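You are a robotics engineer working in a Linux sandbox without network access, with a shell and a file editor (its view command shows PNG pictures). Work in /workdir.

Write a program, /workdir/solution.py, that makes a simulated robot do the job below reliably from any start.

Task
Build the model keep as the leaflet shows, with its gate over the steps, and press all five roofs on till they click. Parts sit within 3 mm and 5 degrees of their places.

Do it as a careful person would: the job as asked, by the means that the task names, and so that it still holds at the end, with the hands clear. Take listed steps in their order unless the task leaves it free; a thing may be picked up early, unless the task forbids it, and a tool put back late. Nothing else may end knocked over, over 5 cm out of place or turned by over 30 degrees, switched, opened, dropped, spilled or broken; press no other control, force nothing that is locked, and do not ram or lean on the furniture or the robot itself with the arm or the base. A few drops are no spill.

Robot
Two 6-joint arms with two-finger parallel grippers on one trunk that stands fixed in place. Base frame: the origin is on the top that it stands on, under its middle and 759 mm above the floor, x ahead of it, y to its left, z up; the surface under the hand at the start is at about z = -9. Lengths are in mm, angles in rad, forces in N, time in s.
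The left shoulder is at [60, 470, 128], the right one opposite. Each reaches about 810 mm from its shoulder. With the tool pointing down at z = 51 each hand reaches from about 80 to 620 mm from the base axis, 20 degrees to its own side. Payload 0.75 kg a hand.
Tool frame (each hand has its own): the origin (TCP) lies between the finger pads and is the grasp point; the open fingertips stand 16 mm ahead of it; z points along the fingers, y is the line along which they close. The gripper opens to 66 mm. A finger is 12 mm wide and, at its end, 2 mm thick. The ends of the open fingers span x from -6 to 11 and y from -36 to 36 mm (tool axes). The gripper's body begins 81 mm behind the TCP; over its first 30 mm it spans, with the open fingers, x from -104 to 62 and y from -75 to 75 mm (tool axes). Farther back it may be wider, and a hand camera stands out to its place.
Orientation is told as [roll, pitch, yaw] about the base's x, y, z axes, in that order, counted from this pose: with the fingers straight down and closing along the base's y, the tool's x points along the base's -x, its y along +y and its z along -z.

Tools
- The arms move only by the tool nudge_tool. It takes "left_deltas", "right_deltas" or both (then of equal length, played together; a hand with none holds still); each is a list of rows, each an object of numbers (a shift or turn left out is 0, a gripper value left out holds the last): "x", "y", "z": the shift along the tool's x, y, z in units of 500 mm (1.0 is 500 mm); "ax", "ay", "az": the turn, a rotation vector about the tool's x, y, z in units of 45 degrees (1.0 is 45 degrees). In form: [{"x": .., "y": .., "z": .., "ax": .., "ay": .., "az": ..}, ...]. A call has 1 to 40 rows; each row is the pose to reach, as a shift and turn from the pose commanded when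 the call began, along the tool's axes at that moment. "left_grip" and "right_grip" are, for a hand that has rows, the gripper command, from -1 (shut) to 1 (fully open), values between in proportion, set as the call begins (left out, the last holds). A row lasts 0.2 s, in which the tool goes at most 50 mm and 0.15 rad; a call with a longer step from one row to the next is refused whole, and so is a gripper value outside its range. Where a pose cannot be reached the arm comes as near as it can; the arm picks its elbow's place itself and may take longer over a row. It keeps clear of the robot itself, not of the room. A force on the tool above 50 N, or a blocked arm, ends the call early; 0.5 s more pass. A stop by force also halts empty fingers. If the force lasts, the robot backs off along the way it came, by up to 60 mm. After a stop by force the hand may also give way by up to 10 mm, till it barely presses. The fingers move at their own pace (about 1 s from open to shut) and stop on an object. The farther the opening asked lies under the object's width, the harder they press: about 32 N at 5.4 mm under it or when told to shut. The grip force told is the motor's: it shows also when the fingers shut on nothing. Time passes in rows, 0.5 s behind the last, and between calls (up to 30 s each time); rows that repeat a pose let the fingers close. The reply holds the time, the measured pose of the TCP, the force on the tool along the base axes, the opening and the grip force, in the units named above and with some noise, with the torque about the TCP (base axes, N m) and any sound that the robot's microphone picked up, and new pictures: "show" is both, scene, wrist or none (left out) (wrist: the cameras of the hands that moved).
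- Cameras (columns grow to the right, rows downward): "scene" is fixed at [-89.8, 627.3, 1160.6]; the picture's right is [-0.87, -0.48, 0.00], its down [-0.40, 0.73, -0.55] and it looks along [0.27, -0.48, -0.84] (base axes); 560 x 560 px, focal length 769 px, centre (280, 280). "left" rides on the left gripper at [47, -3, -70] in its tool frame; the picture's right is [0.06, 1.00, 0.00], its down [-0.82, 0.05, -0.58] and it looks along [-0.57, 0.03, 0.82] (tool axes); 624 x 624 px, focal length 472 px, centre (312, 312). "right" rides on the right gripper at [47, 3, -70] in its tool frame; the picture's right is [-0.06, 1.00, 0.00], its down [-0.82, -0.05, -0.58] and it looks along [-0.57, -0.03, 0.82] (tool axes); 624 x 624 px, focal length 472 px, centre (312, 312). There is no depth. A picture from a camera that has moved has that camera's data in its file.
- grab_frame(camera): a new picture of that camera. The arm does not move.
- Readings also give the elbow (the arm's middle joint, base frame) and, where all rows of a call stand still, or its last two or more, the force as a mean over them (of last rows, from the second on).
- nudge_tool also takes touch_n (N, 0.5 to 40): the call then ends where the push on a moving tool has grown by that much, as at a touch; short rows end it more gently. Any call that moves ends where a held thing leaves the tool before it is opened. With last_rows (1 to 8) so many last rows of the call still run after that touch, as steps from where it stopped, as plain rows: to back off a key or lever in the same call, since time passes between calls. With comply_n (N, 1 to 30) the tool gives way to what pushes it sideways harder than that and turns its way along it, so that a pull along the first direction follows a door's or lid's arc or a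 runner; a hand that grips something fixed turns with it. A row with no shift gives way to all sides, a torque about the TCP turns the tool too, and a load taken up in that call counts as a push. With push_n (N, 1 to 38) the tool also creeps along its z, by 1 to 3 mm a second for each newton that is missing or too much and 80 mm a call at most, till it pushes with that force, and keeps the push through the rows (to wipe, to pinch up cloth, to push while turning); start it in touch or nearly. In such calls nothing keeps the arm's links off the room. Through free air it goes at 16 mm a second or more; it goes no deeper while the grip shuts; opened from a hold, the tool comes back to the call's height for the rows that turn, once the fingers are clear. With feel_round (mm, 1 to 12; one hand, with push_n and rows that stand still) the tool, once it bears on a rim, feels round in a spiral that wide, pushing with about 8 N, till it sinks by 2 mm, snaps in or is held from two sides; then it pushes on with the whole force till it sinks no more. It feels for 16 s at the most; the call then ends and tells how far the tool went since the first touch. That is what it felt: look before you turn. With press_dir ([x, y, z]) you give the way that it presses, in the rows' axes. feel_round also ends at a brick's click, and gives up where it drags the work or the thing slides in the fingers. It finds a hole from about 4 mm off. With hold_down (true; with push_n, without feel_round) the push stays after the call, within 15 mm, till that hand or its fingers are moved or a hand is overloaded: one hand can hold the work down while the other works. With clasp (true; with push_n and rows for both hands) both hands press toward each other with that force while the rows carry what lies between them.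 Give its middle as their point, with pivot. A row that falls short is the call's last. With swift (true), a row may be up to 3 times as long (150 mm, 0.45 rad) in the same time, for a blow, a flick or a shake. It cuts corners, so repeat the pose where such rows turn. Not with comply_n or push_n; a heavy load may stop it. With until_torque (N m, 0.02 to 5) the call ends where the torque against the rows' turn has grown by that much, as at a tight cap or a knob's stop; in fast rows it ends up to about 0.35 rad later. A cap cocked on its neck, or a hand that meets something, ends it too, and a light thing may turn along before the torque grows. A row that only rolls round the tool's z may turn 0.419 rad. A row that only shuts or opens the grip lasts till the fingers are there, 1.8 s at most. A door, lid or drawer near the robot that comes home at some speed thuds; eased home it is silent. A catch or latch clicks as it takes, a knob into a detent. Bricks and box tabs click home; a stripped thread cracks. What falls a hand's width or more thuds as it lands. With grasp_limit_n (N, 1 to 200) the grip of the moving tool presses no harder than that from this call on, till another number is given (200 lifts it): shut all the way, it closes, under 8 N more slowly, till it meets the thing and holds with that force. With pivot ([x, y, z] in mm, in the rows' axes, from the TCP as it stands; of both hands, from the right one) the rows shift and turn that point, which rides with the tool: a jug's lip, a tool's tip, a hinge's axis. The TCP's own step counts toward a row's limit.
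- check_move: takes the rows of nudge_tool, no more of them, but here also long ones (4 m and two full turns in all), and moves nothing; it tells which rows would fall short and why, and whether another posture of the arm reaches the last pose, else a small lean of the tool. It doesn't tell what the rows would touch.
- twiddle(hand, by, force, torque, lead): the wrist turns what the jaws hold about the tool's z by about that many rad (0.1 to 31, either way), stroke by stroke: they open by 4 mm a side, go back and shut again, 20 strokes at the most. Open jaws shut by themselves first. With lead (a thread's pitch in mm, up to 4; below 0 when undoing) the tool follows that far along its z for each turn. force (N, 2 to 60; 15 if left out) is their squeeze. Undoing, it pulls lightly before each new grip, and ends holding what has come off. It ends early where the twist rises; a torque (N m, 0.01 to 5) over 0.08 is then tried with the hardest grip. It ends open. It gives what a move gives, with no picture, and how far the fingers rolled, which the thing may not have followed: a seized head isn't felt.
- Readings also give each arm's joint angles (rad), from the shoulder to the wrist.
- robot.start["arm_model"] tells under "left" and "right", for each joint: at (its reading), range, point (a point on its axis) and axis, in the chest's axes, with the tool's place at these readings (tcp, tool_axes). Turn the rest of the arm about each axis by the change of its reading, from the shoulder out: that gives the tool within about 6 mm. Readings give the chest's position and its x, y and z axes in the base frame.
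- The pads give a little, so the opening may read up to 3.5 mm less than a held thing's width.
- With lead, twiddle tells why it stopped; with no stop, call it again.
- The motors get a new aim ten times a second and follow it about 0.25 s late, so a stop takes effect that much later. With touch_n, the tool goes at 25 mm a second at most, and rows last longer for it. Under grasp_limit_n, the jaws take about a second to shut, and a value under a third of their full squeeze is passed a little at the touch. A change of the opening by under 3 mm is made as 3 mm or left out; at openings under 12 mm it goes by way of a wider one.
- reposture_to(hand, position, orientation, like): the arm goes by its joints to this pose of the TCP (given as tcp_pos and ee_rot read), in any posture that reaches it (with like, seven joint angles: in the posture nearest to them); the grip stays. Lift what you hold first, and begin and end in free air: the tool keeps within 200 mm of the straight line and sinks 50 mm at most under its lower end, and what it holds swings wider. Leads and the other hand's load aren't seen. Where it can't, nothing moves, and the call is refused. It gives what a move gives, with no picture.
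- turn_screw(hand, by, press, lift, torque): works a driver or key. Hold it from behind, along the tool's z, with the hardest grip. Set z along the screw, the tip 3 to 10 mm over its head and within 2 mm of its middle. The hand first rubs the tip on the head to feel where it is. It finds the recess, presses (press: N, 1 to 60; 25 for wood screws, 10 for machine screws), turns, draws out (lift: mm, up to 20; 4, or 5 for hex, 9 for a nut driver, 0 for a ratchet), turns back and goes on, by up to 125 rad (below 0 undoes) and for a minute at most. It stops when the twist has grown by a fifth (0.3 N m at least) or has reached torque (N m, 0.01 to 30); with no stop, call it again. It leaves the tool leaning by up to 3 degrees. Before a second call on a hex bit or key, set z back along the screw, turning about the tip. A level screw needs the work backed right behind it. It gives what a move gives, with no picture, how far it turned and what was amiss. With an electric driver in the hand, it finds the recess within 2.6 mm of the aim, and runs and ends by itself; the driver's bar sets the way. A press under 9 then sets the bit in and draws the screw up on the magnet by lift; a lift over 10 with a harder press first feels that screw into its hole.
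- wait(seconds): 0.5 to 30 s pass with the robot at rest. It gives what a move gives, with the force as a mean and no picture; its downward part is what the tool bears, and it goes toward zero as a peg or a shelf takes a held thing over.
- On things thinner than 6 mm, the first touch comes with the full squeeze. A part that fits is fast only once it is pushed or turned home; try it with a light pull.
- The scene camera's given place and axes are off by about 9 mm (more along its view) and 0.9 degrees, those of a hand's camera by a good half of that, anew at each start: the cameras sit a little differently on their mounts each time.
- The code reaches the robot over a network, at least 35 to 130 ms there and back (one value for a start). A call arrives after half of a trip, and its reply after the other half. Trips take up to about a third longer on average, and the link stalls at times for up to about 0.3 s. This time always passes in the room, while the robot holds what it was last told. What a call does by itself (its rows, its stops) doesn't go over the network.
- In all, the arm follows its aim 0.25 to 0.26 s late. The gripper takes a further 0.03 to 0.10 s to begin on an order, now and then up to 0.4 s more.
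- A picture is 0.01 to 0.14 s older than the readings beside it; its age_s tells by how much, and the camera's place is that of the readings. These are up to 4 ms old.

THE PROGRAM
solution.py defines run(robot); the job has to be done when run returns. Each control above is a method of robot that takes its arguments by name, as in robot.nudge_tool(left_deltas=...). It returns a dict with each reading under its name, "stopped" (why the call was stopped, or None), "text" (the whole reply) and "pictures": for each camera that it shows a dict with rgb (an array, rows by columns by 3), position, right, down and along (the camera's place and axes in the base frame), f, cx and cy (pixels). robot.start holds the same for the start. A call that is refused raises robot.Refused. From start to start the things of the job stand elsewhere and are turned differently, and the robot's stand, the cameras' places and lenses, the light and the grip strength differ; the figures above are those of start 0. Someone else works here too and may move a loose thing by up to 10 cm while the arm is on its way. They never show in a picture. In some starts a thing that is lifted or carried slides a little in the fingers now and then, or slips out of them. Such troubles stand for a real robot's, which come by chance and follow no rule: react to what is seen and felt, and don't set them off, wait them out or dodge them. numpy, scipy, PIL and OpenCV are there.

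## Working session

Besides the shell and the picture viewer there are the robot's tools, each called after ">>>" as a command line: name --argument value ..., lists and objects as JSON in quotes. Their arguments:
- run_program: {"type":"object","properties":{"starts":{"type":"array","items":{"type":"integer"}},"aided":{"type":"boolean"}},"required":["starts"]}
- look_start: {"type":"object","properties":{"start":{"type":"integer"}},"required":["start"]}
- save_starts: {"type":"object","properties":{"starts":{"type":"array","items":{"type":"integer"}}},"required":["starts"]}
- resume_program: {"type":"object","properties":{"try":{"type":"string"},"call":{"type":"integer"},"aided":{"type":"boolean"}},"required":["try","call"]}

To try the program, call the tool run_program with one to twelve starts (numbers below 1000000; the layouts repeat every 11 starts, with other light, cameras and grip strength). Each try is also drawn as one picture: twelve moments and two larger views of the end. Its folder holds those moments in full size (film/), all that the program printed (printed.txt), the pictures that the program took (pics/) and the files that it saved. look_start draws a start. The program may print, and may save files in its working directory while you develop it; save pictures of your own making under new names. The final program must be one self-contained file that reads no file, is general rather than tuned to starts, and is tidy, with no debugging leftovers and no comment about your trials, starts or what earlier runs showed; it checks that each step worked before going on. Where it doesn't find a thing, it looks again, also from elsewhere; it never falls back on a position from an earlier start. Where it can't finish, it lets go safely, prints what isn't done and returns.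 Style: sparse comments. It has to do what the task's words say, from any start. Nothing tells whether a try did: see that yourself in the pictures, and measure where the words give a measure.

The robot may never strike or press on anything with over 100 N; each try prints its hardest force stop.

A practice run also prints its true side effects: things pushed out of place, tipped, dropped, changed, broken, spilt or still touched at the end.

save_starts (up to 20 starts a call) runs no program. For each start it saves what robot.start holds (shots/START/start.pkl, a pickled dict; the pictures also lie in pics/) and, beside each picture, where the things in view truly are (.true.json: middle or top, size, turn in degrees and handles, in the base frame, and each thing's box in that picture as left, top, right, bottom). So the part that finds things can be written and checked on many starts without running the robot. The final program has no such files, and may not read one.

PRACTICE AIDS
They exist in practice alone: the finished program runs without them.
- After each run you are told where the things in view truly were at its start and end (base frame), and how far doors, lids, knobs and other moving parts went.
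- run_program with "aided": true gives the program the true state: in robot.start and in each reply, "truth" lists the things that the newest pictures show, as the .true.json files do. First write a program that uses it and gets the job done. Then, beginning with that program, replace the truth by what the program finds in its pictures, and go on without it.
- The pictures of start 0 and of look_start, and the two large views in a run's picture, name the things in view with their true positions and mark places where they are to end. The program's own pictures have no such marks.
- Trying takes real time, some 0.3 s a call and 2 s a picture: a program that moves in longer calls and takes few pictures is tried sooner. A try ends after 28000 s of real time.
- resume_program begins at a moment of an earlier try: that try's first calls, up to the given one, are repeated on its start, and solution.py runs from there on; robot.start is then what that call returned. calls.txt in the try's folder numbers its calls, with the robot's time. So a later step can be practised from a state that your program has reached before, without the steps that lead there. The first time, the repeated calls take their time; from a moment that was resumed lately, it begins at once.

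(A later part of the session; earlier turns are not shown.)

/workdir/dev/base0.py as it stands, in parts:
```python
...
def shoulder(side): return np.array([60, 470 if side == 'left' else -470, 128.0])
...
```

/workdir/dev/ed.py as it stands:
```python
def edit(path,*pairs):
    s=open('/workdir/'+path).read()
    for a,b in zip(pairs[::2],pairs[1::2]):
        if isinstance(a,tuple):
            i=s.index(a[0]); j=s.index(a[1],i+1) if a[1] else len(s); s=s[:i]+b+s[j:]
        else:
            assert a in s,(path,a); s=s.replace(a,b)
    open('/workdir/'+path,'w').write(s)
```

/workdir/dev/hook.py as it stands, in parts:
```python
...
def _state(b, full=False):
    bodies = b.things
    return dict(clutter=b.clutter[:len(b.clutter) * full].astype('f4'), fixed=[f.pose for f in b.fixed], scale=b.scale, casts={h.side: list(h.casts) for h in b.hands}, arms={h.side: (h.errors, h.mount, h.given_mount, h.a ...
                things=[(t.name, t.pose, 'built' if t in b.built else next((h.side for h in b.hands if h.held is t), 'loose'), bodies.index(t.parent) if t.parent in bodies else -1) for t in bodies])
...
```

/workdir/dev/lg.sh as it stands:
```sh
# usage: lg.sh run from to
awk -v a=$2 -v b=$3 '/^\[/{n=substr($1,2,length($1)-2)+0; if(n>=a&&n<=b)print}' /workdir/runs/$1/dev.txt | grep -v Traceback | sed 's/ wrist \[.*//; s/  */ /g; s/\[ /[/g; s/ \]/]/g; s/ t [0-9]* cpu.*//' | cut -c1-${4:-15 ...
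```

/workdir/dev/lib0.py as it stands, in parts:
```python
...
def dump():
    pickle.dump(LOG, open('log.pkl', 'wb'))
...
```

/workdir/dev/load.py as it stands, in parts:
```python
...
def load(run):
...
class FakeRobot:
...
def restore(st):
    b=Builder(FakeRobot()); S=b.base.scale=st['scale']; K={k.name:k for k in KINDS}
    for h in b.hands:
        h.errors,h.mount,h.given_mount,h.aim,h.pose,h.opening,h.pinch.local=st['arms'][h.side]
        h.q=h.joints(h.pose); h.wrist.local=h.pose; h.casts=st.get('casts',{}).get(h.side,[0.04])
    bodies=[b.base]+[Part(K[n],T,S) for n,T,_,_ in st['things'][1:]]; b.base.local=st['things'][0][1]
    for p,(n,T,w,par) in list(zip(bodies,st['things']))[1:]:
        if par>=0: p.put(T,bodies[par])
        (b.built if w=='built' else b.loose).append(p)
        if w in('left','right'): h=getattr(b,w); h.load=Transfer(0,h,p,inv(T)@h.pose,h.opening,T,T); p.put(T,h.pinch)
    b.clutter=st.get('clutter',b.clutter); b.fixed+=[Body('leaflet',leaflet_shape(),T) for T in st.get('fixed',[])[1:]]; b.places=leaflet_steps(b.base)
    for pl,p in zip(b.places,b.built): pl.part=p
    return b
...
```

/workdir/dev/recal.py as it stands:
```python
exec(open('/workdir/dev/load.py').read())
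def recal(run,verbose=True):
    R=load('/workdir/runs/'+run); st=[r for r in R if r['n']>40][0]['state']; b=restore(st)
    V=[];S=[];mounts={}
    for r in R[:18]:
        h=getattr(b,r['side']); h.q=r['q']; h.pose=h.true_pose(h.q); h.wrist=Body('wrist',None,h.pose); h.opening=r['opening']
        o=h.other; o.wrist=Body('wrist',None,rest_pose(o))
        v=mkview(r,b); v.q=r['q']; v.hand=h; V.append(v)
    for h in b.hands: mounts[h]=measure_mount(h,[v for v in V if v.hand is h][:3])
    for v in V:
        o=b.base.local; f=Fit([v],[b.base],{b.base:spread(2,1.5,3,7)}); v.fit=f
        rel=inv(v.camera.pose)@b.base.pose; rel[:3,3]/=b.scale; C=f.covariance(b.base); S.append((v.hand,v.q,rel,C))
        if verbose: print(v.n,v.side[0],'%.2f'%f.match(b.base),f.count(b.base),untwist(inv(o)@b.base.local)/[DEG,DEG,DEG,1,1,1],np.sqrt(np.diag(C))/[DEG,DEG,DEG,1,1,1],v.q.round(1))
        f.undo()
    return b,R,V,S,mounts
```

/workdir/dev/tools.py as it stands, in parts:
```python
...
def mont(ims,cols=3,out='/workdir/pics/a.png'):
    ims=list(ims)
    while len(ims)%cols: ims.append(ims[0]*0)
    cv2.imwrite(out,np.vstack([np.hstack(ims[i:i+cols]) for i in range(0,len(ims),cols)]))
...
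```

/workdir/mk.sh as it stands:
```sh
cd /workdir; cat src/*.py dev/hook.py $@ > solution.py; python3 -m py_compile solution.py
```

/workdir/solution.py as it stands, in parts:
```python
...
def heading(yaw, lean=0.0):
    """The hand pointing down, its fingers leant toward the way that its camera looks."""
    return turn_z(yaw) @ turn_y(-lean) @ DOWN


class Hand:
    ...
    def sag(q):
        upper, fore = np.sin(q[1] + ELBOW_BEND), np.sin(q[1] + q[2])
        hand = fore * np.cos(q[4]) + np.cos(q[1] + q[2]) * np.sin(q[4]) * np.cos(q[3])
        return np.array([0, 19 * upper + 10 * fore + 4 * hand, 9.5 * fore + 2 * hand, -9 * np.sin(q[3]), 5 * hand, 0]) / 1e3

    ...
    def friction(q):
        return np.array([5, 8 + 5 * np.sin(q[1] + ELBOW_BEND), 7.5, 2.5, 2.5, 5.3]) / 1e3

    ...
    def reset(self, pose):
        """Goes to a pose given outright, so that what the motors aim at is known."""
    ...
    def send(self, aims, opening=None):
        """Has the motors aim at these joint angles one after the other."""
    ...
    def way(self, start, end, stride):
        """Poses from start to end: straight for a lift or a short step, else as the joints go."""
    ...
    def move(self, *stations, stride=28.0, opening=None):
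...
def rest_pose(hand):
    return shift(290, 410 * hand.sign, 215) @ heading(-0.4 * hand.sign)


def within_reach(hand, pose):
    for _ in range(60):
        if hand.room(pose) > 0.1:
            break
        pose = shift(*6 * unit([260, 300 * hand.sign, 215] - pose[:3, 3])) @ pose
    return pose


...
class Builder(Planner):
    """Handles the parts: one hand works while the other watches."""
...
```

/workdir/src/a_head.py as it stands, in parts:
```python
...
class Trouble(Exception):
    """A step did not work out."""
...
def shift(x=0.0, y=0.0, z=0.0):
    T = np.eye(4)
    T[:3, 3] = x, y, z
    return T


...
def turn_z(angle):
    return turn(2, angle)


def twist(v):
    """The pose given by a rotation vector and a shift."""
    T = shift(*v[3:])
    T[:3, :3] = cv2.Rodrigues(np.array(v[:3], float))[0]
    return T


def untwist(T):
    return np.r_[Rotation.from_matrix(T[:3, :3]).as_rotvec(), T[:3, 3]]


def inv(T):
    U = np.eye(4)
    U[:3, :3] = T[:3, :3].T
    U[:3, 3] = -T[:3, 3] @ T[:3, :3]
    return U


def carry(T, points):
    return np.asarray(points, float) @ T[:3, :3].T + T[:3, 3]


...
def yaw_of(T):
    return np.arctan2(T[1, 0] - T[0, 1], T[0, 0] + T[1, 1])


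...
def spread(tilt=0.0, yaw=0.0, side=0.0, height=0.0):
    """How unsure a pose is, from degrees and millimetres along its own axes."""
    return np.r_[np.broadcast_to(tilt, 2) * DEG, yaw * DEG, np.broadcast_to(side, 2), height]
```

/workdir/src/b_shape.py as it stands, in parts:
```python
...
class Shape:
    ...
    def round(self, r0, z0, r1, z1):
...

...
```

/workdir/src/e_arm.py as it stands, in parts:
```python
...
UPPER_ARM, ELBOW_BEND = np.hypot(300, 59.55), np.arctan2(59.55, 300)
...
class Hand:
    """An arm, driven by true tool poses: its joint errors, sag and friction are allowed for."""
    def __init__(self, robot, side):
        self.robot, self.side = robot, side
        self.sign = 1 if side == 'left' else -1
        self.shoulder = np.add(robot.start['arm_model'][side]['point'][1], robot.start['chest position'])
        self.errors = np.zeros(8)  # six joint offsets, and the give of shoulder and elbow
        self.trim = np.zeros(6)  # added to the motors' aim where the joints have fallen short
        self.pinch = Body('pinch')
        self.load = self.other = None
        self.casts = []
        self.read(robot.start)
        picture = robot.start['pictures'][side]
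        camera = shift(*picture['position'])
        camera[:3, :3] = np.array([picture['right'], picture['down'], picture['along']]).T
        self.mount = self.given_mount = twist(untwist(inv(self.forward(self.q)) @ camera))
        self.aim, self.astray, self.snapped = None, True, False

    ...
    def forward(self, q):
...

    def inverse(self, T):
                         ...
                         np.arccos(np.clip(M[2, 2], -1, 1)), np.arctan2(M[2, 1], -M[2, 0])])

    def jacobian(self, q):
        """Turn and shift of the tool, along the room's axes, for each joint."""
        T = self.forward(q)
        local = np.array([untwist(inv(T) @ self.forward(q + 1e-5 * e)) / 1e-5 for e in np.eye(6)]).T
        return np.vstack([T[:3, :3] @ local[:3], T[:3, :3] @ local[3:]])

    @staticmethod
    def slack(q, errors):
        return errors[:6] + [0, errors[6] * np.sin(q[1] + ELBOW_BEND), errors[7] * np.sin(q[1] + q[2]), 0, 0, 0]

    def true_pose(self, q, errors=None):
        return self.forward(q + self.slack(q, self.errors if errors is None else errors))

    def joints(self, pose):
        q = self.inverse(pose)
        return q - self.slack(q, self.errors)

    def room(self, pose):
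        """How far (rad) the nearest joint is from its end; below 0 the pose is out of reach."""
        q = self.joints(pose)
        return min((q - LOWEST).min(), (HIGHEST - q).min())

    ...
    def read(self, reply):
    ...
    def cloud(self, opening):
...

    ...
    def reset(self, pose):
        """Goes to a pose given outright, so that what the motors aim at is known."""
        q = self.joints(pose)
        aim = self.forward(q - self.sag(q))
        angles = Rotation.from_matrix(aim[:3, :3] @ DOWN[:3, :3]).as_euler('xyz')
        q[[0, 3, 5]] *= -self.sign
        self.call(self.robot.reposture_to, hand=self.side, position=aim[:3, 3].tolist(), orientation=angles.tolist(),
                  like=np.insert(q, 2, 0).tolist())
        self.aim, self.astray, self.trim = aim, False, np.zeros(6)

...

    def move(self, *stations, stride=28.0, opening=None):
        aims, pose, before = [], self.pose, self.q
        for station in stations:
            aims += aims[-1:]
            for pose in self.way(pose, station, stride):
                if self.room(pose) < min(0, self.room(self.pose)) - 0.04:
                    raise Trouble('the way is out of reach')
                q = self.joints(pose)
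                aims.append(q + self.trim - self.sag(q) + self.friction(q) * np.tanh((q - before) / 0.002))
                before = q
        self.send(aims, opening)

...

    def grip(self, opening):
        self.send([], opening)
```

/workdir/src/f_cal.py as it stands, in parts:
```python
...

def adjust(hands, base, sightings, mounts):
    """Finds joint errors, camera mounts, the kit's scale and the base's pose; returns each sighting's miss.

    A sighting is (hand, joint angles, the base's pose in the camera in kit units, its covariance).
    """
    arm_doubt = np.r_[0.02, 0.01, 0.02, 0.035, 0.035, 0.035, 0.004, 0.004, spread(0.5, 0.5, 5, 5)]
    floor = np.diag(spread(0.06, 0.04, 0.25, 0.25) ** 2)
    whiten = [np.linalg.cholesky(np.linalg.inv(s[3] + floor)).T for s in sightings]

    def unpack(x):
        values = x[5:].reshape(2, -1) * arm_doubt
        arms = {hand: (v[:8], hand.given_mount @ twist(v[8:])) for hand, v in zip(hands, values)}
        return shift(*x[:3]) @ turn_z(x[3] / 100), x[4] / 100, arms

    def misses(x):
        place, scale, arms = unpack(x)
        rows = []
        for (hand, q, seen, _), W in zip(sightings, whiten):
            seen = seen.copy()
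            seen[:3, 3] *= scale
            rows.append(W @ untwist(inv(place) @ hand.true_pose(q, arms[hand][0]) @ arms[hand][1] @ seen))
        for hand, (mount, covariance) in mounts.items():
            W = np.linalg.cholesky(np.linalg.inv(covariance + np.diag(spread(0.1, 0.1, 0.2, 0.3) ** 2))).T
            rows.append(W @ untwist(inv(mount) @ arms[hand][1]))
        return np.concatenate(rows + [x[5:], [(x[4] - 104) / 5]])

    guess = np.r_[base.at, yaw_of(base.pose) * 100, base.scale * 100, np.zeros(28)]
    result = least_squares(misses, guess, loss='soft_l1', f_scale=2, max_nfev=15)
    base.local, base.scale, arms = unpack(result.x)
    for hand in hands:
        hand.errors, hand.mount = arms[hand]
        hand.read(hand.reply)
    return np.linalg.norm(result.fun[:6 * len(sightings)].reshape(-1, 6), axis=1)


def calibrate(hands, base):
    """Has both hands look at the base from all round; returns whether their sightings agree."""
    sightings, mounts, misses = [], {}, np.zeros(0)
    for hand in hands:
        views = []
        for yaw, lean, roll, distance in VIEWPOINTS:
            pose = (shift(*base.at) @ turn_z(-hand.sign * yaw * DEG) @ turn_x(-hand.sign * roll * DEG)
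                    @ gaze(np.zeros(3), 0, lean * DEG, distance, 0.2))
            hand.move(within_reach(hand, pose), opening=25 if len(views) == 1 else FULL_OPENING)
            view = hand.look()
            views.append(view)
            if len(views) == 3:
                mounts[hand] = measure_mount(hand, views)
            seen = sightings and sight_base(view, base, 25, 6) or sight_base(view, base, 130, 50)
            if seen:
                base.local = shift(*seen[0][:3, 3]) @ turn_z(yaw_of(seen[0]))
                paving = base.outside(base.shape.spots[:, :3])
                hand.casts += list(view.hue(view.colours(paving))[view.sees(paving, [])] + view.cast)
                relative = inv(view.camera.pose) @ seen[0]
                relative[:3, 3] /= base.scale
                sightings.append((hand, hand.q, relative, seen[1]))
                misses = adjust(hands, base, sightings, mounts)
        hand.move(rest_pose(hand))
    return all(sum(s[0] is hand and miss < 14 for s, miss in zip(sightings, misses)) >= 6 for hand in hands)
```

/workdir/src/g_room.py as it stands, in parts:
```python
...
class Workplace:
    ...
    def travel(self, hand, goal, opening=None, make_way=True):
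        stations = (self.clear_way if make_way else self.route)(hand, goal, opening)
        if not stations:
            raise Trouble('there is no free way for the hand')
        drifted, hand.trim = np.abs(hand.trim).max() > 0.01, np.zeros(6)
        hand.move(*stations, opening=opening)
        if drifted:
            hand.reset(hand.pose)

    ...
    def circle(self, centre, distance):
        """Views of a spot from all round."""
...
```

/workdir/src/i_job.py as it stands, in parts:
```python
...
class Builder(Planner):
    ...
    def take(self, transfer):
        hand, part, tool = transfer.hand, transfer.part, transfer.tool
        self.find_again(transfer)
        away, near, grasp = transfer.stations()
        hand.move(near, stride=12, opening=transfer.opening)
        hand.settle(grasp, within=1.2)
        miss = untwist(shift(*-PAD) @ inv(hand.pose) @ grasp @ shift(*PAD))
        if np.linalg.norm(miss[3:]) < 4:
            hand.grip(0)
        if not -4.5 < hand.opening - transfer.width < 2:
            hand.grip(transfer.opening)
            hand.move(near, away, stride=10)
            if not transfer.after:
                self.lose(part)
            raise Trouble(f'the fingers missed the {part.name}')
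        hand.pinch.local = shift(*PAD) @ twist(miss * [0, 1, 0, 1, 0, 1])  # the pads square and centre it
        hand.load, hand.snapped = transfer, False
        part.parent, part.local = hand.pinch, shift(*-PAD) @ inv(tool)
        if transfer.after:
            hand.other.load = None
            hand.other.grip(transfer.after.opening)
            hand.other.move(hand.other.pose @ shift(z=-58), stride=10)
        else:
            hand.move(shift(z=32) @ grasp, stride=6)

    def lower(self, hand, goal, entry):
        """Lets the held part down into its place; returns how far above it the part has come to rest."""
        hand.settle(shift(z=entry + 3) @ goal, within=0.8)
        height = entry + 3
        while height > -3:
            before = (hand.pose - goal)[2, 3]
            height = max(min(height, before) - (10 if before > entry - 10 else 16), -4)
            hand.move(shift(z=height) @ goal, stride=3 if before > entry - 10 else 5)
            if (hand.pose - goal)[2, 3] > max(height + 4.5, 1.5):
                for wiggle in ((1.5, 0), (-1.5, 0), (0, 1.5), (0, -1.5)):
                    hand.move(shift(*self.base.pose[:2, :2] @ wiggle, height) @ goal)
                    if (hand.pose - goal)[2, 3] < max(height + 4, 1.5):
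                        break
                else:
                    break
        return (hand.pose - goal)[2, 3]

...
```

```bash
cd /workdir && cat > /tmp/e2.py <<'E'
exec(open('/workdir/dev/ed.py').read())
edit('src/e_arm.py',
"        self.errors = np.zeros(8)  # six joint offsets, and the give of shoulder and elbow\n",
"        self.errors = np.zeros(8)  # six joint offsets, and the give of shoulder and elbow\n        self.stand = np.eye(4)  # how the whole arm is off its given place\n",
("    def true_pose(", "    def room("), '''    def true_pose(self, q):
        return self.stand @ self.forward(q + self.slack(q))

    def joints(self, pose):
        q = self.inverse(inv(self.stand) @ pose)
        return q - self.slack(q)

''',
("    @staticmethod\n    def slack(", "    def true_pose("), '''    def slack(self, q):
        return self.errors[:6] + [0, self.errors[6] * np.sin(q[1] + ELBOW_BEND), self.errors[7] * np.sin(q[1] + q[2]), 0, 0, 0]

''')
edit('src/f_cal.py',
("def adjust(", "def calibrate("), '''def adjust(hands, base, sightings, mounts):
    """Finds the arms' errors, the camera mounts, the kit's scale and the base's pose; returns each sighting's miss.

    A sighting is (hand, joint angles, the base's pose in the camera in kit units, its covariance).
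    """
    arm_doubt = np.r_[0.03, 0.02, 0.02, 0.06, 0.04, 0.06, 0.004, 0.004, spread(0.3, 0, 1.5, 1.5), spread(0.5, 0.5, 5, 5)]

    def whiten(covariance, floor):
        return np.linalg.cholesky(np.linalg.inv(covariance + np.diag(floor ** 2))).T

    weights = [whiten(sighting[3], spread(0.06, 0.04, 0.25, 0.25)) for sighting in sightings]

    def misses(x):
        base.local, base.scale = shift(*x[:3]) @ turn_z(x[3] / 100), x[4] / 100
        for hand, values in zip(hands, x[5:].reshape(2, -1) * arm_doubt):
            hand.errors, hand.mount = values[:8], hand.given_mount @ twist(values[14:])
            hand.stand = shift(*hand.shoulder) @ twist(values[8:14]) @ shift(*-hand.shoulder)
        rows = [weight @ untwist(inv(base.pose) @ hand.true_pose(q) @ hand.mount @ shift(*seen[:3, 3] * (base.scale - 1)) @ seen)
                for (hand, q, seen, _), weight in zip(sightings, weights)]
        rows += [whiten(covariance, spread(0.1, 0.1, 0.2, 0.3)) @ untwist(inv(mount) @ hand.mount)
                 for hand, (mount, covariance) in mounts.items()]
        return np.concatenate(rows + [x[5:], [(x[4] - 104) / 5]])

    guess = np.r_[base.at, yaw_of(base.pose) * 100, base.scale * 100, np.zeros(2 * len(arm_doubt))]
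    result = misses(least_squares(misses, guess, loss='soft_l1', f_scale=2, max_nfev=80, ftol=1e-6).x)
    for hand in hands:
        hand.read(hand.reply)
    return np.linalg.norm(result[:6 * len(sightings)].reshape(-1, 6), axis=1)


''',
"    return all(sum(s[0] is hand and miss < 14 for s, miss in zip(sightings, misses)) >= 6 for hand in hands)\n",
'''    sightings = list(itertools.compress(sightings, misses < 12))
    adjust(hands, base, sightings, mounts)
    return all(sum(sighting[0] is hand for sighting in sightings) >= 6 for hand in hands)
''')
edit('dev/hook.py', "casts={h.side", "stands={h.side: h.stand for h in b.hands}, casts={h.side")
edit('dev/load.py', "        h.q=h.joints(h.pose);", "        h.stand=st.get('stands',{}).get(h.side,np.eye(4)); h.q=h.joints(h.pose);")
E
python3 /tmp/e2.py; cat > /tmp/t27.py <<'E'
exec(open('/workdir/dev/recal.py').read())
import scipy.optimize as so, time
np.set_printoptions(precision=1)
for run in ('014_start9','011_start9','014_start7'):
    b,R,V,S,mounts=recal(run,False)
    def least_squares(f,x,**k):
        r=so.least_squares(f,x,**k); print(run,r.nfev,'cost %.1f'%r.cost,end=' '); return r
    for n in (0,1,4,10,18):
      t=time.time(); m=adjust(b.hands,b.base,S[:n],mounts); print('%.1f'%m.sum(),b.base.at,'%.4f'%b.scale,b.left.errors*1e3,'%.0fs'%(time.time()-t))
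E
python3 /tmp/t27.py; sh dev/lg.sh 014_start5 270 306 120
```

```text
014_start9 18 cost 1.0 0.0 [336.2  -6.7  10.7] 1.0400 [ 0.  0. -0. -0. -0.  0.  0.  0.] 0s
014_start9 26 cost 1.5 0.1 [354.8   1.8  -0.7] 1.0400 [ -0.   -1.4  -1.4  59.1  -5.6 -14.   -0.   -0.1] 0s
014_start9 25 cost 6.9 5.3 [347.7   3.   14.2] 0.9832 [  0.    6.8  -1.4  68.7 -13.3  40.   -0.3  -0.4] 1s
014_start9 31 cost 27.7 19.5 [334.6  -5.3  13.9] 0.9828 [-28.1   7.4  -5.8  69.5 -10.3  41.7  -0.1  -0.2] 1s
014_start9 25 cost 45.5 34.5 [337.7  -6.5  14. ] 0.9824 [-21.5   9.2  -6.5  69.3 -10.4  40.9  -0.4  -0.2] 2s
011_start9 18 cost 1.0 0.0 [347.5  -6.2  14.8] 1.0400 [ 0.  0. -0.  0. -0. -0.  0.  0.] 0s
011_start9 25 cost 1.5 0.1 [355.5   1.8   0.1] 1.0400 [ -0.   -1.2  -1.2  60.4  -4.8 -14.2  -0.   -0. ] 0s
011_start9 35 cost 6.4 5.0 [347.5   4.6  16.7] 0.9843 [  0.   -4.6   4.   73.3 -11.3  43.4  -2.1   0.3] 1s
011_start9 29 cost 24.6 18.0 [334.   -5.3  14.7] 0.9847 [-28.7   1.   -4.5  70.   -9.9  43.2   0.6   0.3] 1s
011_start9 25 cost 39.2 30.1 [338.2  -5.9  13.2] 0.9830 [-20.1   4.4  -5.9  69.8 -10.2  42.3  -0.    0.4] 2s
014_start7 21 cost 3.1 0.0 [316.  -14.8  18.3] 1.0400 [-0.  0.  0.  0. -0. -0.  0.  0.] 0s
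014_start7 26 cost 3.1 0.0 [306.1  -8.2  30.5] 1.0400 [-0.  -0.3 -0.3 -7.9 -1.2  2.1 -0.  -0. ] 0s
014_start7 26 cost 6.7 3.7 [306.5 -15.6  13.4] 1.1032 [-0.  -0.1  3.   6.7 -3.  55.8 -0.8 -0. ] 1s
014_start7 40 cost 17.5 14.4 [307.9 -13.8  14.4] 1.1020 [ 3.  -3.3  4.5  9.5 -2.  59.5 -0.2  0. ] 2s
014_start7 22 cost 33.4 30.3 [308.6 -13.   13.8] 1.1020 [ 4.4 -3.2  4.6  9.6 -2.2 59.6 -0.2 -0. ] 2s
[272] took w 43.9 of 44.4 [0. -0.2 0. 0.2 0. 0.] 30.6
[275] fit look_at_keep base 1144 match 0.85 like 0.95 base [0. 0. -0.1 -0.8 1.4 0.]
[275] fit look_at_keep base 1143 match 0.85 like 0.94 base [0. 0. -0.1 -0.9 1.6 0.]
[275] fit look_at_keep base 1143 match 0.85 like 0.94 base [0. 0. -0.1 -0.7 0.4 0.]
[275] fit look_at_keep base 1159 match 0.84 like 0.92 base [0. 0. -4. -5.7 -4.6 0.]
[275] fit look_at_keep base 1102 match 0.85 like 0.96 base [0. 0. 5.8 6. 5.6 0.]
[275] held plank deck [0.1 0.3 0.1 -0.9 0. 0.5] L0.90
[275] fit aim_at plank deck 1644 match 0.87 like 0.95 pinch [0.1 -0.2 0. -0.3 -0.1 0.4]
[276] settle aim [-0.2 -1.3 26.3] at [-1.3 -0.7 32.6] F [-0.2 0.9 -0.8] w 43.9
[277] settle aim [2. 1. 30.6] at [-0.5 -1.5 31.9] F [-1.8 -6.1 -3.9] w 43.9
[278] settle aim [1.9 2.3 40.3] at [0.3 0.3 32.5] F [-0.2 -0.1 -3.3] w 43.9
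[279] lower aim [0.1 -0.3 19.2] at [-0.1 2.1 29.] F [0.9 1.4 4.4] w 43.9
[280] lower aim [4.1 -1.1 16.1] at [0.8 2.3 27.] F [-0.4 0.3 5.1] w 43.9
[281] lower aim [-3.3 -0.5 16.9] at [0.7 1.6 24.] F [1.9 2.2 4.3] w 43.9
[282] lower aim [-0.2 -0.4 7.2] at [1. 2.1 19.2] F [1.3 -0.1 5.6] w 43.9
[283] lower aim [2.4 -1.5 6.5] at [1.2 0.6 16.8] F [-2. -1.9 4.7] w 43.9
[284] lower aim [-3.2 -0.1 6.2] at [1.1 1.5 16.7] F [0.2 -0.5 5.3] w 43.9
[285] lower aim [-0.9 4.1 10.3] at [1.8 2.7 16.7] F [-2. -4. 0.1] w 43.9
[286] lower aim [-1.2 -1.3 16.7] at [2. 1.1 16.8] F [3. 6.4 2.2] w 43.9
[286] lower -> 16.8
[287] TROUBLE seat the plank deck does not go in
[290] watch [110, 80] [227.4 122.6 203.9] worker yaw -9
[293] fit look_at_keep base 1177 match 0.87 like 0.92 base [0. 0. -0.1 -1.1 0.5 0.]
[293] TROUBLE measure_held the plank deck is not to be seen in the hand
[296] watch [110, 80, 50] [151.9 88.9 203.1] worker yaw -9
[299] fit look_at_keep base 1292 match 0.83 like 0.88 base [0. 0. 0. -0.6 -0.9 -0.]
[299] SLID plank deck [0.8 14.3 -0.6 -3.2 0.2 0.7] L0.81
[299] fit aim_at plank deck 1951 match 0.85 like 0.90 pinch [0. 0.2 0. 0.2 0. -0.2]
[300] settle aim [-2.1 -0.9 36.5] at [-1.1 0.5 29.8] F [2.2 5.8 -2.3] w 43.9
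[301] settle aim [1.1 -1.4 38.5] at [-0.2 0.2 29.7] F [1.7 4.6 -3.2] w 43.9
[302] settle aim [0.9 -0.8 41.5] at [-0.4 -0. 32.] F [1.3 4.5 -3.5] w 43.9
[303] settle aim [1.4 -0.3 42.1] at [-0.4 -0.1 32.] F [0.6 2.5 -3.5] w 43.9
[304] settle aim [1.7 -0.3 43.] at [-0.4 -0.4 32.1] F [1. 3.9 -3.4] w 43.9
[305] lower aim [0.8 -1.6 22.1] at [0.1 -0.3 26.5] F [0.3 1.3 0.6] w 43.9
[306] lower aim [0.7 -1.5 10.3] at [-0.3 0. 15.9] F [0.2 0. 0.1] w 43.9
```

```bash
cd /workdir && cat > dev/x2.py <<'E'

def run(robot):
    import pickle
    b = Builder(robot); rng = np.random.default_rng(1); out = []
    for h in b.hands: h.reset(rest_pose(h))
    def step(h, pose, edges, gain, stride=3, split=True, rep=0):
        aims, before = [], h.q
        for p in h.way(h.pose, pose, stride):
            q = h.joints(p); push = np.tanh((q - before) / 0.002) if split != 2 else np.tanh((h.joints(pose) - h.q) / 0.0015)
            aims.append(q - h.sag(q) + h.friction(q) * push + (np.where(push > 0, edges[0], edges[1]) * abs(push) if split else edges[0])); before = q
        q0 = h.q; h.send(aims + aims[-1:] * rep); miss = q - h.q
        if split: edges += gain * miss * np.array([push > 0, push < 0]) * abs(push)
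        else: edges += gain * miss
        rec.append(dict(q0=q0, q=h.q, goal=q, aim=aims[-1], err=(h.pose - pose)[:3, 3], z=(h.pose - goal)[2, 3]))
    for h in b.hands:
        for k in range(8):
            goal = shift(rng.uniform(220, 380), rng.uniform(-60, 60), rng.uniform(60, 130)) @ heading(-h.sign * rng.uniform(0, 1.6), rng.uniform(0, .3))
            goal = within_reach(h, shift(z=60) @ goal); goal = shift(z=-60) @ goal
            for name, split, gain, rep in (('none', 1, 0, 0), ('one', 0, .5, 0), ('two', 1, .5, 0), ('whole', 2, .5, 0), ('wholerep', 2, .5, 2)):
                rec = []
                h.move(within_reach(h, shift(rng.uniform(-40, 40), h.sign * 60, 50) @ goal), shift(z=22) @ goal)
                edges = np.zeros((2, 6))
                for z in (15, 10, 7, 5, 3, 1, -1, -4, -10): step(h, shift(z=z) @ goal, edges, gain * (z > 0), 3, split, rep)
                out.append((h.side, k, name, rec))
        h.move(rest_pose(h))
    pickle.dump(out, open('x2.pkl', 'wb'))
E
cat src/*.py dev/x2.py > solution.py
```

```text
(no output)
```

>>> run_program --starts '[13,5]' --aided true

```text
start 13: the program ran to its end; ended at 1006 s after 804 calls; force stops 0; side effects: none; picture: runs/015_start13/film.png
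truly, at the start (base frame, mm): keep base middle [303.0, -37.0, 2.0], turned -91.0 degrees; corner tower middle [477.0, 324.0, 53.0], turned -103.0 degrees; corner tower middle [445.0, 189.0, 53.0], turned -103.0 degrees; corner tower middle [429.0, 121.0, 53.0], turned -103.0 degrees; gate wall middle [353.0, 316.0, 26.0], turned -103.0 degrees; battlement middle [302.0, 328.0, 7.0], turned -103.0 degrees; window wall middle [322.0, 185.0, 26.0], turned -103.0 degrees; battlement middle [271.0, 197.0, 7.0], turned -103.0 degrees; window wall middle [404.0, 303.0, 26.0], turned -103.0 degrees; battlement middle [253.0, 340.0, 7.0], turned -103.0 degrees; window wall middle [373.0, 172.0, 26.0], turned -103.0 degrees; battlement middle [222.0, 209.0, 7.0], turned -103.0 degrees; plank deck middle [380.0, -262.0, 6.0], turned -84.0 degrees; beacon tower middle [442.0, -396.0, 36.0], turned -84.0 degrees; model flag middle [295.0, -427.0, 31.0], turned -84.0 degrees; small roof middle [209.0, -223.0, 15.0], turned -84.0 degrees
truly, at the end (base frame, mm): keep base middle [303.0, -37.0, 2.0], turned -91.0 degrees; corner tower middle [477.0, 324.0, 53.0], turned -103.0 degrees; corner tower middle [461.0, 256.0, 53.0], turned -103.0 degrees; corner tower middle [445.0, 189.0, 53.0], turned -103.0 degrees; corner tower middle [429.0, 121.0, 53.0], turned -103.0 degrees; gate wall middle [353.0, 316.0, 26.0], turned -103.0 degrees; battlement middle [302.0, 328.0, 7.0], turned -103.0 degrees; window wall middle [322.0, 185.0, 26.0], turned -103.0 degrees; battlement middle [271.0, 197.0, 7.0], turned -103.0 degrees; window wall middle [404.0, 303.0, 26.0], turned -103.0 degrees; battlement middle [253.0, 340.0, 7.0], turned -103.0 degrees; window wall middle [373.0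, 172.0, 26.0], turned -103.0 degrees; battlement middle [222.0, 209.0, 7.0], turned -103.0 degrees; plank deck middle [380.0, -262.0, 6.0], turned -84.0 degrees; beacon tower middle [442.0, -396.0, 36.0], turned -84.0 degrees; model flag middle [295.0, -427.0, 31.0], turned -84.0 degrees

start 5: the program ran to its end; ended at 969 s after 804 calls; force stops 0; side effects: none; picture: runs/015_start5/film.png
truly, at the start (base frame, mm): keep base middle [240.0, -32.0, 3.0], turned -100.0 degrees; corner tower middle [435.0, 337.0, 52.0], turned -92.0 degrees; corner tower middle [433.0, 271.0, 52.0], turned -92.0 degrees; corner tower middle [431.0, 204.0, 52.0], turned -92.0 degrees; corner tower middle [430.0, 138.0, 52.0], turned -92.0 degrees; gate wall middle [320.0, 305.0, 26.0], turned -92.0 degrees; battlement middle [270.0, 306.0, 8.0], turned -92.0 degrees; window wall middle [317.0, 176.0, 26.0], turned -92.0 degrees; battlement middle [266.0, 177.0, 8.0], turned -92.0 degrees; window wall middle [370.0, 303.0, 26.0], turned -92.0 degrees; battlement middle [221.0, 307.0, 8.0], turned -92.0 degrees; window wall middle [367.0, 175.0, 26.0], turned -92.0 degrees; battlement middle [218.0, 179.0, 8.0], turned -92.0 degrees; plank deck middle [368.0, -283.0, 7.0], turned -91.0 degrees; beacon tower middle [410.0, -418.0, 36.0], turned -91.0 degrees; model flag middle [267.0, -429.0, 31.0], turned -91.0 degrees
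truly, at the end (base frame, mm): keep base middle [240.0, -32.0, 3.0], turned -100.0 degrees; corner tower middle [435.0, 337.0, 52.0], turned -92.0 degrees; corner tower middle [433.0, 271.0, 52.0], turned -92.0 degrees; corner tower middle [431.0, 204.0, 52.0], turned -92.0 degrees; corner tower middle [430.0, 138.0, 52.0], turned -92.0 degrees; gate wall middle [320.0, 305.0, 26.0], turned -92.0 degrees; battlement middle [270.0, 306.0, 8.0], turned -92.0 degrees; window wall middle [317.0, 176.0, 26.0], turned -92.0 degrees; battlement middle [266.0, 177.0, 8.0], turned -92.0 degrees; window wall middle [370.0, 303.0, 26.0], turned -92.0 degrees; battlement middle [221.0, 307.0, 8.0], turned -92.0 degrees; window wall middle [367.0, 175.0, 26.0], turned -92.0 degrees; battlement middle [218.0, 179.0, 8.0], turned -92.0 degrees; plank deck middle [368.0, -283.0, 7.0], turned -91.0 degrees; beacon tower middle [410.0, -418.0, 36.0], turned -91.0 degrees; model flag middle [267.0, -429.0, 31.0], turned -91.0 degrees
```

```bash
cd /workdir && cat > /tmp/t33.py <<'E'
exec(open('/workdir/dev/load.py').read())
O=sum([pickle.load(open(f'/workdir/runs/015_start{k}/x2.pkl','rb')) for k in (13,5)],[])
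for name in ('none','one','two','whole','wholerep'):
    E=np.array([[r['err'] for r in o[3]] for o in O if o[2]==name]); L=np.hypot(E[...,0],E[...,1])
    print(name,'rms',np.sqrt((L**2).mean(0)),'max',L[:,4:].max().round(1),'z',E[:,4:,2].std().round(1))
np.set_printoptions(precision=0)
for o in (O[5],O[46],O[95]):
    print(o[:3])
    for r in o[3]: print('  dq',(r['q']-r['q0'])*1e3,'res',(r['aim']+Hand.sag(r['q'])-r['q'])*1e3,'err',r['err']*10)
E
python3 /tmp/t33.py
```

```text
none rms [1.24 1.22 1.04 0.99 1.01 1.02 0.92 1.02 0.97] max 1.9 z 1.3
one rms [1.27 0.97 0.77 0.92 0.83 0.79 0.89 0.99 0.89] max 2.5 z 1.5
two rms [1.14 0.91 0.93 0.84 0.77 0.75 0.76 0.82 0.77] max 1.7 z 1.2
whole rms [1.1  0.82 0.69 0.74 0.77 0.86 0.81 0.8  0.76] max 1.8 z 1.2
wholerep rms [1.   1.05 0.9  0.8  0.86 0.84 0.96 0.78 0.97] max 2.4 z 1.2
('left', 1, 'none')
  dq [  4.   6.   6.  -6. -19.   6.] res [ 3. 16.  1. -1.  1. -5.] err [ 0. -4. 23.]
  dq [ -0.   1.  18.   2. -19.  -4.] res [ 1. 17. -1. -1.  5. -4.] err [ 0.  1. 18.]
  dq [-0.  5.  0. -0.  0.  0.] res [ 1. 16. -1. -2. -2. -2.] err [-1.  2. 21.]
  dq [  0.   2.   5.   0. -11.   0.] res [ 1. 14.  5. -2.  2. -2.] err [ 5. -6. 19.]
  dq [-0. -0. 11. -0. -8.  0.] res [ 1. 15. -1. -2.  5. -1.] err [-2.  1.  8.]
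  dq [ 0.  5. -4.  0.  8.  0.] res [ 2. 13. -5. -3. -7. -2.] err [-5.  9. 10.]
  dq [  0.   0.   9.   0. -15.   0.] res [ 1.  9.  3. -2. -1. -1.] err [-0.  4.  1.]
  dq [ -0.  -0.   5.  -0. -11.   0.] res [ 0. 14.  3. -3.  2. -0.] err [ 4. -3. 18.]
  dq [ -0.  -0.  18.  -0. -19.   0.] res [ 1. 19. -1. -2.  4.  1.] err [-0.  1. 27.]
('right', 1, 'one')
  dq [ -0.   2.  19.  -0. -32.   0.] res [ 6. 10.  6. -1.  2.  5.] err [19. -4. 13.]
  dq [ 2.  0.  7. -2. -7.  4.] res [ 6. 17.  8. -0. -2.  4.] err [10. -2. 40.]
  dq [ -0.   6.  12.  -0. -14.   0.] res [ 6. 17.  4.  1.  2.  2.] err [ 7. -6.  3.]
  dq [ 3.  2.  2.  2. -5.  3.] res [ 6. 19.  2. -0.  3.  1.] err [-7.  6.  7.]
  dq [-0.  3.  6. -0. -5. -3.] res [-1. 18.  2. -3.  3. -2.] err [-11.  -1.  -9.]
  dq [ 0.  4.  0. -4. -2.  0.] res [-1. 14. -1. -0. -0.  6.] err [-3. -3. -7.]
  dq [ 0.  0.  0.  0. -2.  3.] res [-2.  7.  8.  4. -5.  5.] err [-2.  1. 13.]
  dq [-0.  4.  1.  4. -7.  0.] res [-1. 11. 13. -1. -6.  1.] err [-3. 12. 18.]
  dq [  0.   3.   9.   0. -12.   0.] res [ -0.  13.  16.  -3. -11.   3.] err [-5. 11. 36.]
('left', 3, 'none')
  dq [  1.   9.   2.  -2. -12.   0.] res [  6.  13.  11.  -2. -11.   2.] err [-18.  -5.  39.]
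  dq [  0.  -0.  27.   0. -28.   0.] res [ 5. 10.  2. -1.  1.  3.] err [-17.  -4.  10.]
  dq [ 0.  3.  9.  0. -2.  2.] res [ 7. 13. -1. -2. -6.  3.] err [-23.  11.  -7.]
  dq [ 3.  4. -2. -3. -3.  4.] res [ 4. 10.  1.  0. -9. -3.] err [-6.  7. -0.]
  dq [ 0.  0.  0.  0. -2.  0.] res [ -1.  -1.  15.   3. -14.  -9.] err [-4.  4. 20.]
  dq [  0.  -1.   7.   0. -14.  -2.] res [-0.  4. 13.  2. -6. -5.] err [ 1. -6. 26.]
  dq [  0.  -0.  16.   1. -14.   0.] res [-0.  9.  2.  1.  2. -3.] err [-0.  2. -1.]
  dq [0. 5. 2. 0. 4. 0.] res [ -1.  11.   7.   1. -11.  -4.] err [-6. 14. -5.]
  dq [ -0.  -0.   9.   2. -18.   0.] res [ -0.   8.  14.  -1. -11.  -2.] err [ 4.  1. 32.]
```

```bash
cd /workdir && cat > /tmp/e3.py <<'E'
exec(open('/workdir/dev/ed.py').read())
edit('src/e_arm.py',
"        self.trim = np.zeros(6)  # added to the motors' aim where the joints have fallen short\n", "        self.trim = np.zeros((2, 6))  # by how much each joint has lately fallen short, going forward and back\n",
"aim, False, np.zeros(6)", "aim, False, np.zeros((2, 6))",
("    def move(", "    def grip("), '''    @staticmethod
    def urge(change):
        """How firmly (0 to 1) each joint is to be driven forward, and back."""
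        return np.maximum(np.tanh(np.array([change, -change]) / 0.002), 0)

    def move(self, *stations, stride=28.0, opening=None):
        aims, pose, before = [], self.pose, self.q
        for station in stations:
            aims += aims[-1:]
            for pose in self.way(pose, station, stride):
                if self.room(pose) < min(0, self.room(self.pose)) - 0.04:
                    raise Trouble('the way is out of reach')
                q = self.joints(pose)
                lead = self.trim + np.outer([1, -1], self.friction(q))
                aims.append(q - self.sag(q) + (lead * self.urge(q - before)).sum(0))
                before = q
        self.send(aims, opening)

    def step(self, pose):
        """A short move that learns how the joints fall short; returns by how much the hand has missed."""
        q = self.joints(pose)
        urge = self.urge(q - self.q)
        self.move(pose, stride=6)
        self.trim = np.clip(self.trim + 0.5 * urge * (q - self.q), -0.014, 0.014)
        return np.linalg.norm((self.pose - pose)[:3, 3] * [1, 1, 0.55])

    def settle(self, pose):
        for within in (1.0, 1.1, 1.2, 1.4, 1.6, 1.8):
            if self.step(pose) < within:
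                break

''')
edit('src/g_room.py', "np.abs(hand.trim).max() > 0.01, np.zeros(6)", "np.abs(hand.trim).max() > 0.012, np.zeros((2, 6))")
edit('src/i_job.py', "hand.settle(grasp, within=1.2)", "hand.settle(grasp)",
"        hand.settle(shift(z=entry + 3) @ goal, within=0.8)\n        height = entry + 3\n",
'''        for height in entry + np.array([14, 9, 5.5, 4, 3.5, 3, 2.5]):
            if hand.step(shift(z=height) @ goal) < 1.2 and height < entry + 5:
                break
''')
E
python3 /tmp/e3.py; sh dev/lg.sh 014_start5 493 556 260 | grep -v -E "found$"| head -24
```

```text
[493] INJECT small roof [240.3 -258.4 82.1]
[495] TROUBLE seat injected drop
[500] reset right [0. -0. -0. 0.3 -0.3 -0.6]
[502] SCAN [236.5 -191.7 110.7] 125
[514] found small roof [242.0, -257.0, -2.0] 0 t0 L0.94;
[514] missing {} clutter 7131 cpu 140
[514] == front right roof right small roof [242.2 -256.5 -2.2] cost 0.33 lean -0 pinch [0. 0. 5.3] q [1.3 0.2 1.7 0. 1.3 0.1] room 0.84
[515] watch [65] [146.4 94.7 257.7] worker yaw 66
[517] fit find_again small roof 114 match 0.95 like 0.95 small roof [-0.2 0.1 0. -0.3 0.1 -0.1]
[521] took w 40.7 of 42.2 [0. -0.1 0. 0.2 0. -0.8] 30.8
[524] fit look_at_keep base 3137 match 0.82 like 0.86 base [0. 0. -0.1 -0.7 0.2 0.]
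[524] held small roof [-0.1 -0.4 0. 0.7 0.6 0.9] L0.86
[524] fit aim_at small roof 3322 match 0.82 like 0.85 pinch [0. 0.1 -0. -0. -0. 0.]
[525] settle aim [-0.3 -1.6 5.] at [-0.8 -1.3 9.4] F [-0.6 -0.8 0.9] w 40.7
[526] settle aim [1.3 1.9 13.3] at [0.4 -0.4 11.1] F [-0.7 -3.2 -1.8] w 40.7
[527] lower aim [-0.1 -1.4 -3.5] at [0.3 0.6 2.5] F [-0.4 0.6 1.] w 40.7
[528] TEXT heard: snap
[528] lower aim [-0.1 -1.5 -7.8] at [-0. 1.3 0.1] F [1. -0.3 9.9] w 40.7
[528] lower -> 0.1
[532] fit look_at_keep base 3454 match 0.81 like 0.86 base [0. 0. 0. 0.1 0.3 0.]
[532] fit inspect small roof 230 match 0.92 like 0.92 small roof [0.3 0.1 -0. 0. -0.1 -0.2]
[532] == back right roof right small roof [211.3 -430.9 -1.3] cost 1.06 lean -0 pinch [0. 0. 5.3] q [1. 0.3 1.5 0. 1.4 -0.5] room 0.79
[534] watch [50] [194.2 32.1 198.6] worker yaw 81
[535] TEXT right hand out of reach, approached as far as the arm can: row 8 (row 8: the arm would meet the robot's body; short by 11.0 mm and 0.017 rad)
```

```bash
cd /workdir && sh dev/lg.sh 014_start5 535 556 200 | grep -E "TEXT|==" ; sh dev/lg.sh 014_start5 448 470 300 | grep -E "found |==|TROU"; grep -h "out of reach" runs/*/dev.txt | grep TEXT | sed 's/.*row [0-9]*: //; s/; short.*//' | sort | uniq -c; cat > dev/x3.py <<'E'

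def run(robot):
    import pickle
    b = Builder(robot); rng = np.random.default_rng(1); out = []
    for h in b.hands: h.reset(rest_pose(h))
    for h in b.hands:
        n = 0
        while n < 700:
            c = h.shoulder[:2] if n % 4 else np.array([0, 0])
            a, r = rng.uniform(-1.7, 1.7), rng.uniform(80, 260)
            pose = shift(c[0] + r * np.cos(a), c[1] + r * np.sin(a), rng.uniform(10, 260)) @ heading(rng.uniform(-3.2, 3.2), rng.uniform(-.5, .8) * (rng.random() < .7))
            if h.room(pose) < 0.05: continue
            n += 1
            step = untwist(inv(h.aim) @ pose) / np.repeat([np.pi / 4, 500], 3)
            try: o = robot.check_move(**{h.side + '_deltas': [dict(zip(('ax', 'ay', 'az', 'x', 'y', 'z'), step.tolist()))]})
            except robot.Refused as e: o = dict(text='REFUSED ' + str(e))
            out.append((h.side, pose, o))
    pickle.dump(out, open('x3.pkl', 'wb'))
E
cat src/*.py dev/x3.py > solution.py
```

```text
[535] TEXT right hand out of reach, approached as far as the arm can: row 8 (row 8: the arm would meet the robot's body; short by 11.0 mm and 0.017 rad)
[540] == back right roof right small roof [211.3 -430.9 -1.3] cost 1.06 lean -0 pinch [0. 0. 5.3] q [1. 0.3 1.5 0. 1.4 -0.5] room 0.79
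[542] TEXT right hand out of reach, approached as far as the arm can: row 2 (row 2: the arm would meet the robot's body; short by 7.0 mm and 0.0 rad)
[547] == back right roof right small roof [211.3 -430.9 -1.3] cost 1.06 lean -0 pinch [0. 0. 5.3] q [1. 0.3 1.5 0. 1.4 -0.5] room 0.79
[549] TEXT right hand out of reach, approached as far as the arm can: row 2 (row 2: the arm would meet the robot's body; short by 3.0 mm and 0.0 rad)
[451] TROUBLE take the small roof is not where it was
[465] found small roof [265.0, -267.0, -2.0] -0 t0 L0.96;
[465] == back left roof right small roof [264.8 -266.8 -1.7] cost 0.65 lean 10 pinch [0. 0. 5.3] q [1.1 0.6 1. 0. 1.4 -0.1] room 0.56
      3 the arm would meet the robot's body
```

>>> run_program --starts '[5]' --aided true

```text
start 5: the program ran to its end; ended at 87 s after 1402 calls; force stops 0; side effects: none; picture: runs/016_start5/film.png
truly, at the start (base frame, mm): keep base middle [240.0, -32.0, 3.0], turned -100.0 degrees; corner tower middle [435.0, 337.0, 52.0], turned -92.0 degrees; corner tower middle [433.0, 271.0, 52.0], turned -92.0 degrees; corner tower middle [431.0, 204.0, 52.0], turned -92.0 degrees; corner tower middle [430.0, 138.0, 52.0], turned -92.0 degrees; gate wall middle [320.0, 305.0, 26.0], turned -92.0 degrees; battlement middle [270.0, 306.0, 8.0], turned -92.0 degrees; window wall middle [317.0, 176.0, 26.0], turned -92.0 degrees; battlement middle [266.0, 177.0, 8.0], turned -92.0 degrees; window wall middle [370.0, 303.0, 26.0], turned -92.0 degrees; battlement middle [221.0, 307.0, 8.0], turned -92.0 degrees; window wall middle [367.0, 175.0, 26.0], turned -92.0 degrees; battlement middle [218.0, 179.0, 8.0], turned -92.0 degrees; plank deck middle [368.0, -283.0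, 7.0], turned -91.0 degrees; beacon tower middle [410.0, -418.0, 36.0], turned -91.0 degrees; model flag middle [267.0, -429.0, 31.0], turned -91.0 degrees
truly, at the end (base frame, mm): keep base middle [240.0, -32.0, 3.0], turned -100.0 degrees; corner tower middle [435.0, 337.0, 52.0], turned -92.0 degrees; corner tower middle [433.0, 271.0, 52.0], turned -92.0 degrees; corner tower middle [431.0, 204.0, 52.0], turned -92.0 degrees; corner tower middle [430.0, 138.0, 52.0], turned -92.0 degrees; gate wall middle [320.0, 305.0, 26.0], turned -92.0 degrees; battlement middle [270.0, 306.0, 8.0], turned -92.0 degrees; window wall middle [317.0, 176.0, 26.0], turned -92.0 degrees; battlement middle [266.0, 177.0, 8.0], turned -92.0 degrees; window wall middle [370.0, 303.0, 26.0], turned -92.0 degrees; battlement middle [221.0, 307.0, 8.0], turned -92.0 degrees; window wall middle [367.0, 175.0, 26.0], turned -92.0 degrees; battlement middle [218.0, 179.0, 8.0], turned -92.0 degrees; plank deck middle [368.0, -283.0, 7.0], turned -91.0 degrees; beacon tower middle [410.0, -418.0, 36.0], turned -91.0 degrees; model flag middle [267.0, -429.0, 31.0], turned -91.0 degrees
```

```bash
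cd /workdir && cat > /tmp/t34.py <<'E'
exec(open('/workdir/dev/load.py').read())
import re,collections
O=pickle.load(open('/workdir/runs/016_start5/x3.pkl','rb')); b=Builder(FakeRobot())
C=collections.Counter(re.sub(r'-?[0-9.]+','#',o[2]['text']).replace('left','').replace('right','')[:110] for o in O)
for k,v in C.most_common(7): print(v,k)
print(O[0][2].keys())
ims=[np.full((450,450,3),255,np.uint8) for k in range(3)]
for side,T,o in O:
    h=getattr(b,side); t=o['text']; c=(0,0,255) if 'body' in t else (255,0,0) if 'short' in t else (0,170,0)
    P=carry(T,h.cloud(66)); q=h.joints(T)
    if np.hypot(*(T[:3,3]-h.shoulder)[:2])<265:
        r=np.hypot(*(P-h.shoulder)[:,:2].T)
        cv2.circle(ims[0],(int(np.hypot(*(T[:3,3]-h.shoulder)[:2])*1.5),int(440-T[2,3]*1.5)),2,c,-1)
        k=r.argmin(); cv2.circle(ims[1],(int(r[k]*1.5),int(440-P[k,2]*1.5)),2,c,-1)
    else:
        r=np.hypot(*P[:,:2].T); k=r.argmin(); cv2.circle(ims[2],(int(r[k]*1.5),int(440-P[k,2]*1.5)),2,c,-1)
for im in ims:
    for k in range(0,300,50): im[:,int(k*1.5)]=180; im[440-int(k*1.5)]=180
mont(ims,3)
E
python3 /tmp/t34.py
```

```text
1065 every row is in reach
174  hand would fall short: row # (row #: the arm would meet the robot's body; short by # mm and # rad; no clear p
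133  hand would fall short: row # (row #: joint # at its end (# is at the shoulder); short by # mm and # rad; anot
14  hand would fall short: row # (row #: the arm would meet the robot's body; short by # mm and # rad; another po
13  hand would fall short: row # (row #: joint # at its end (# is at the shoulder); short by # mm and # rad; no c
1  hand would fall short: row # (row #: the arm can't take that pose from this posture; short by # mm and # rad;
dict_keys(['stopped', 'text', 'every row is in reach', 'truth', 'pictures'])
```

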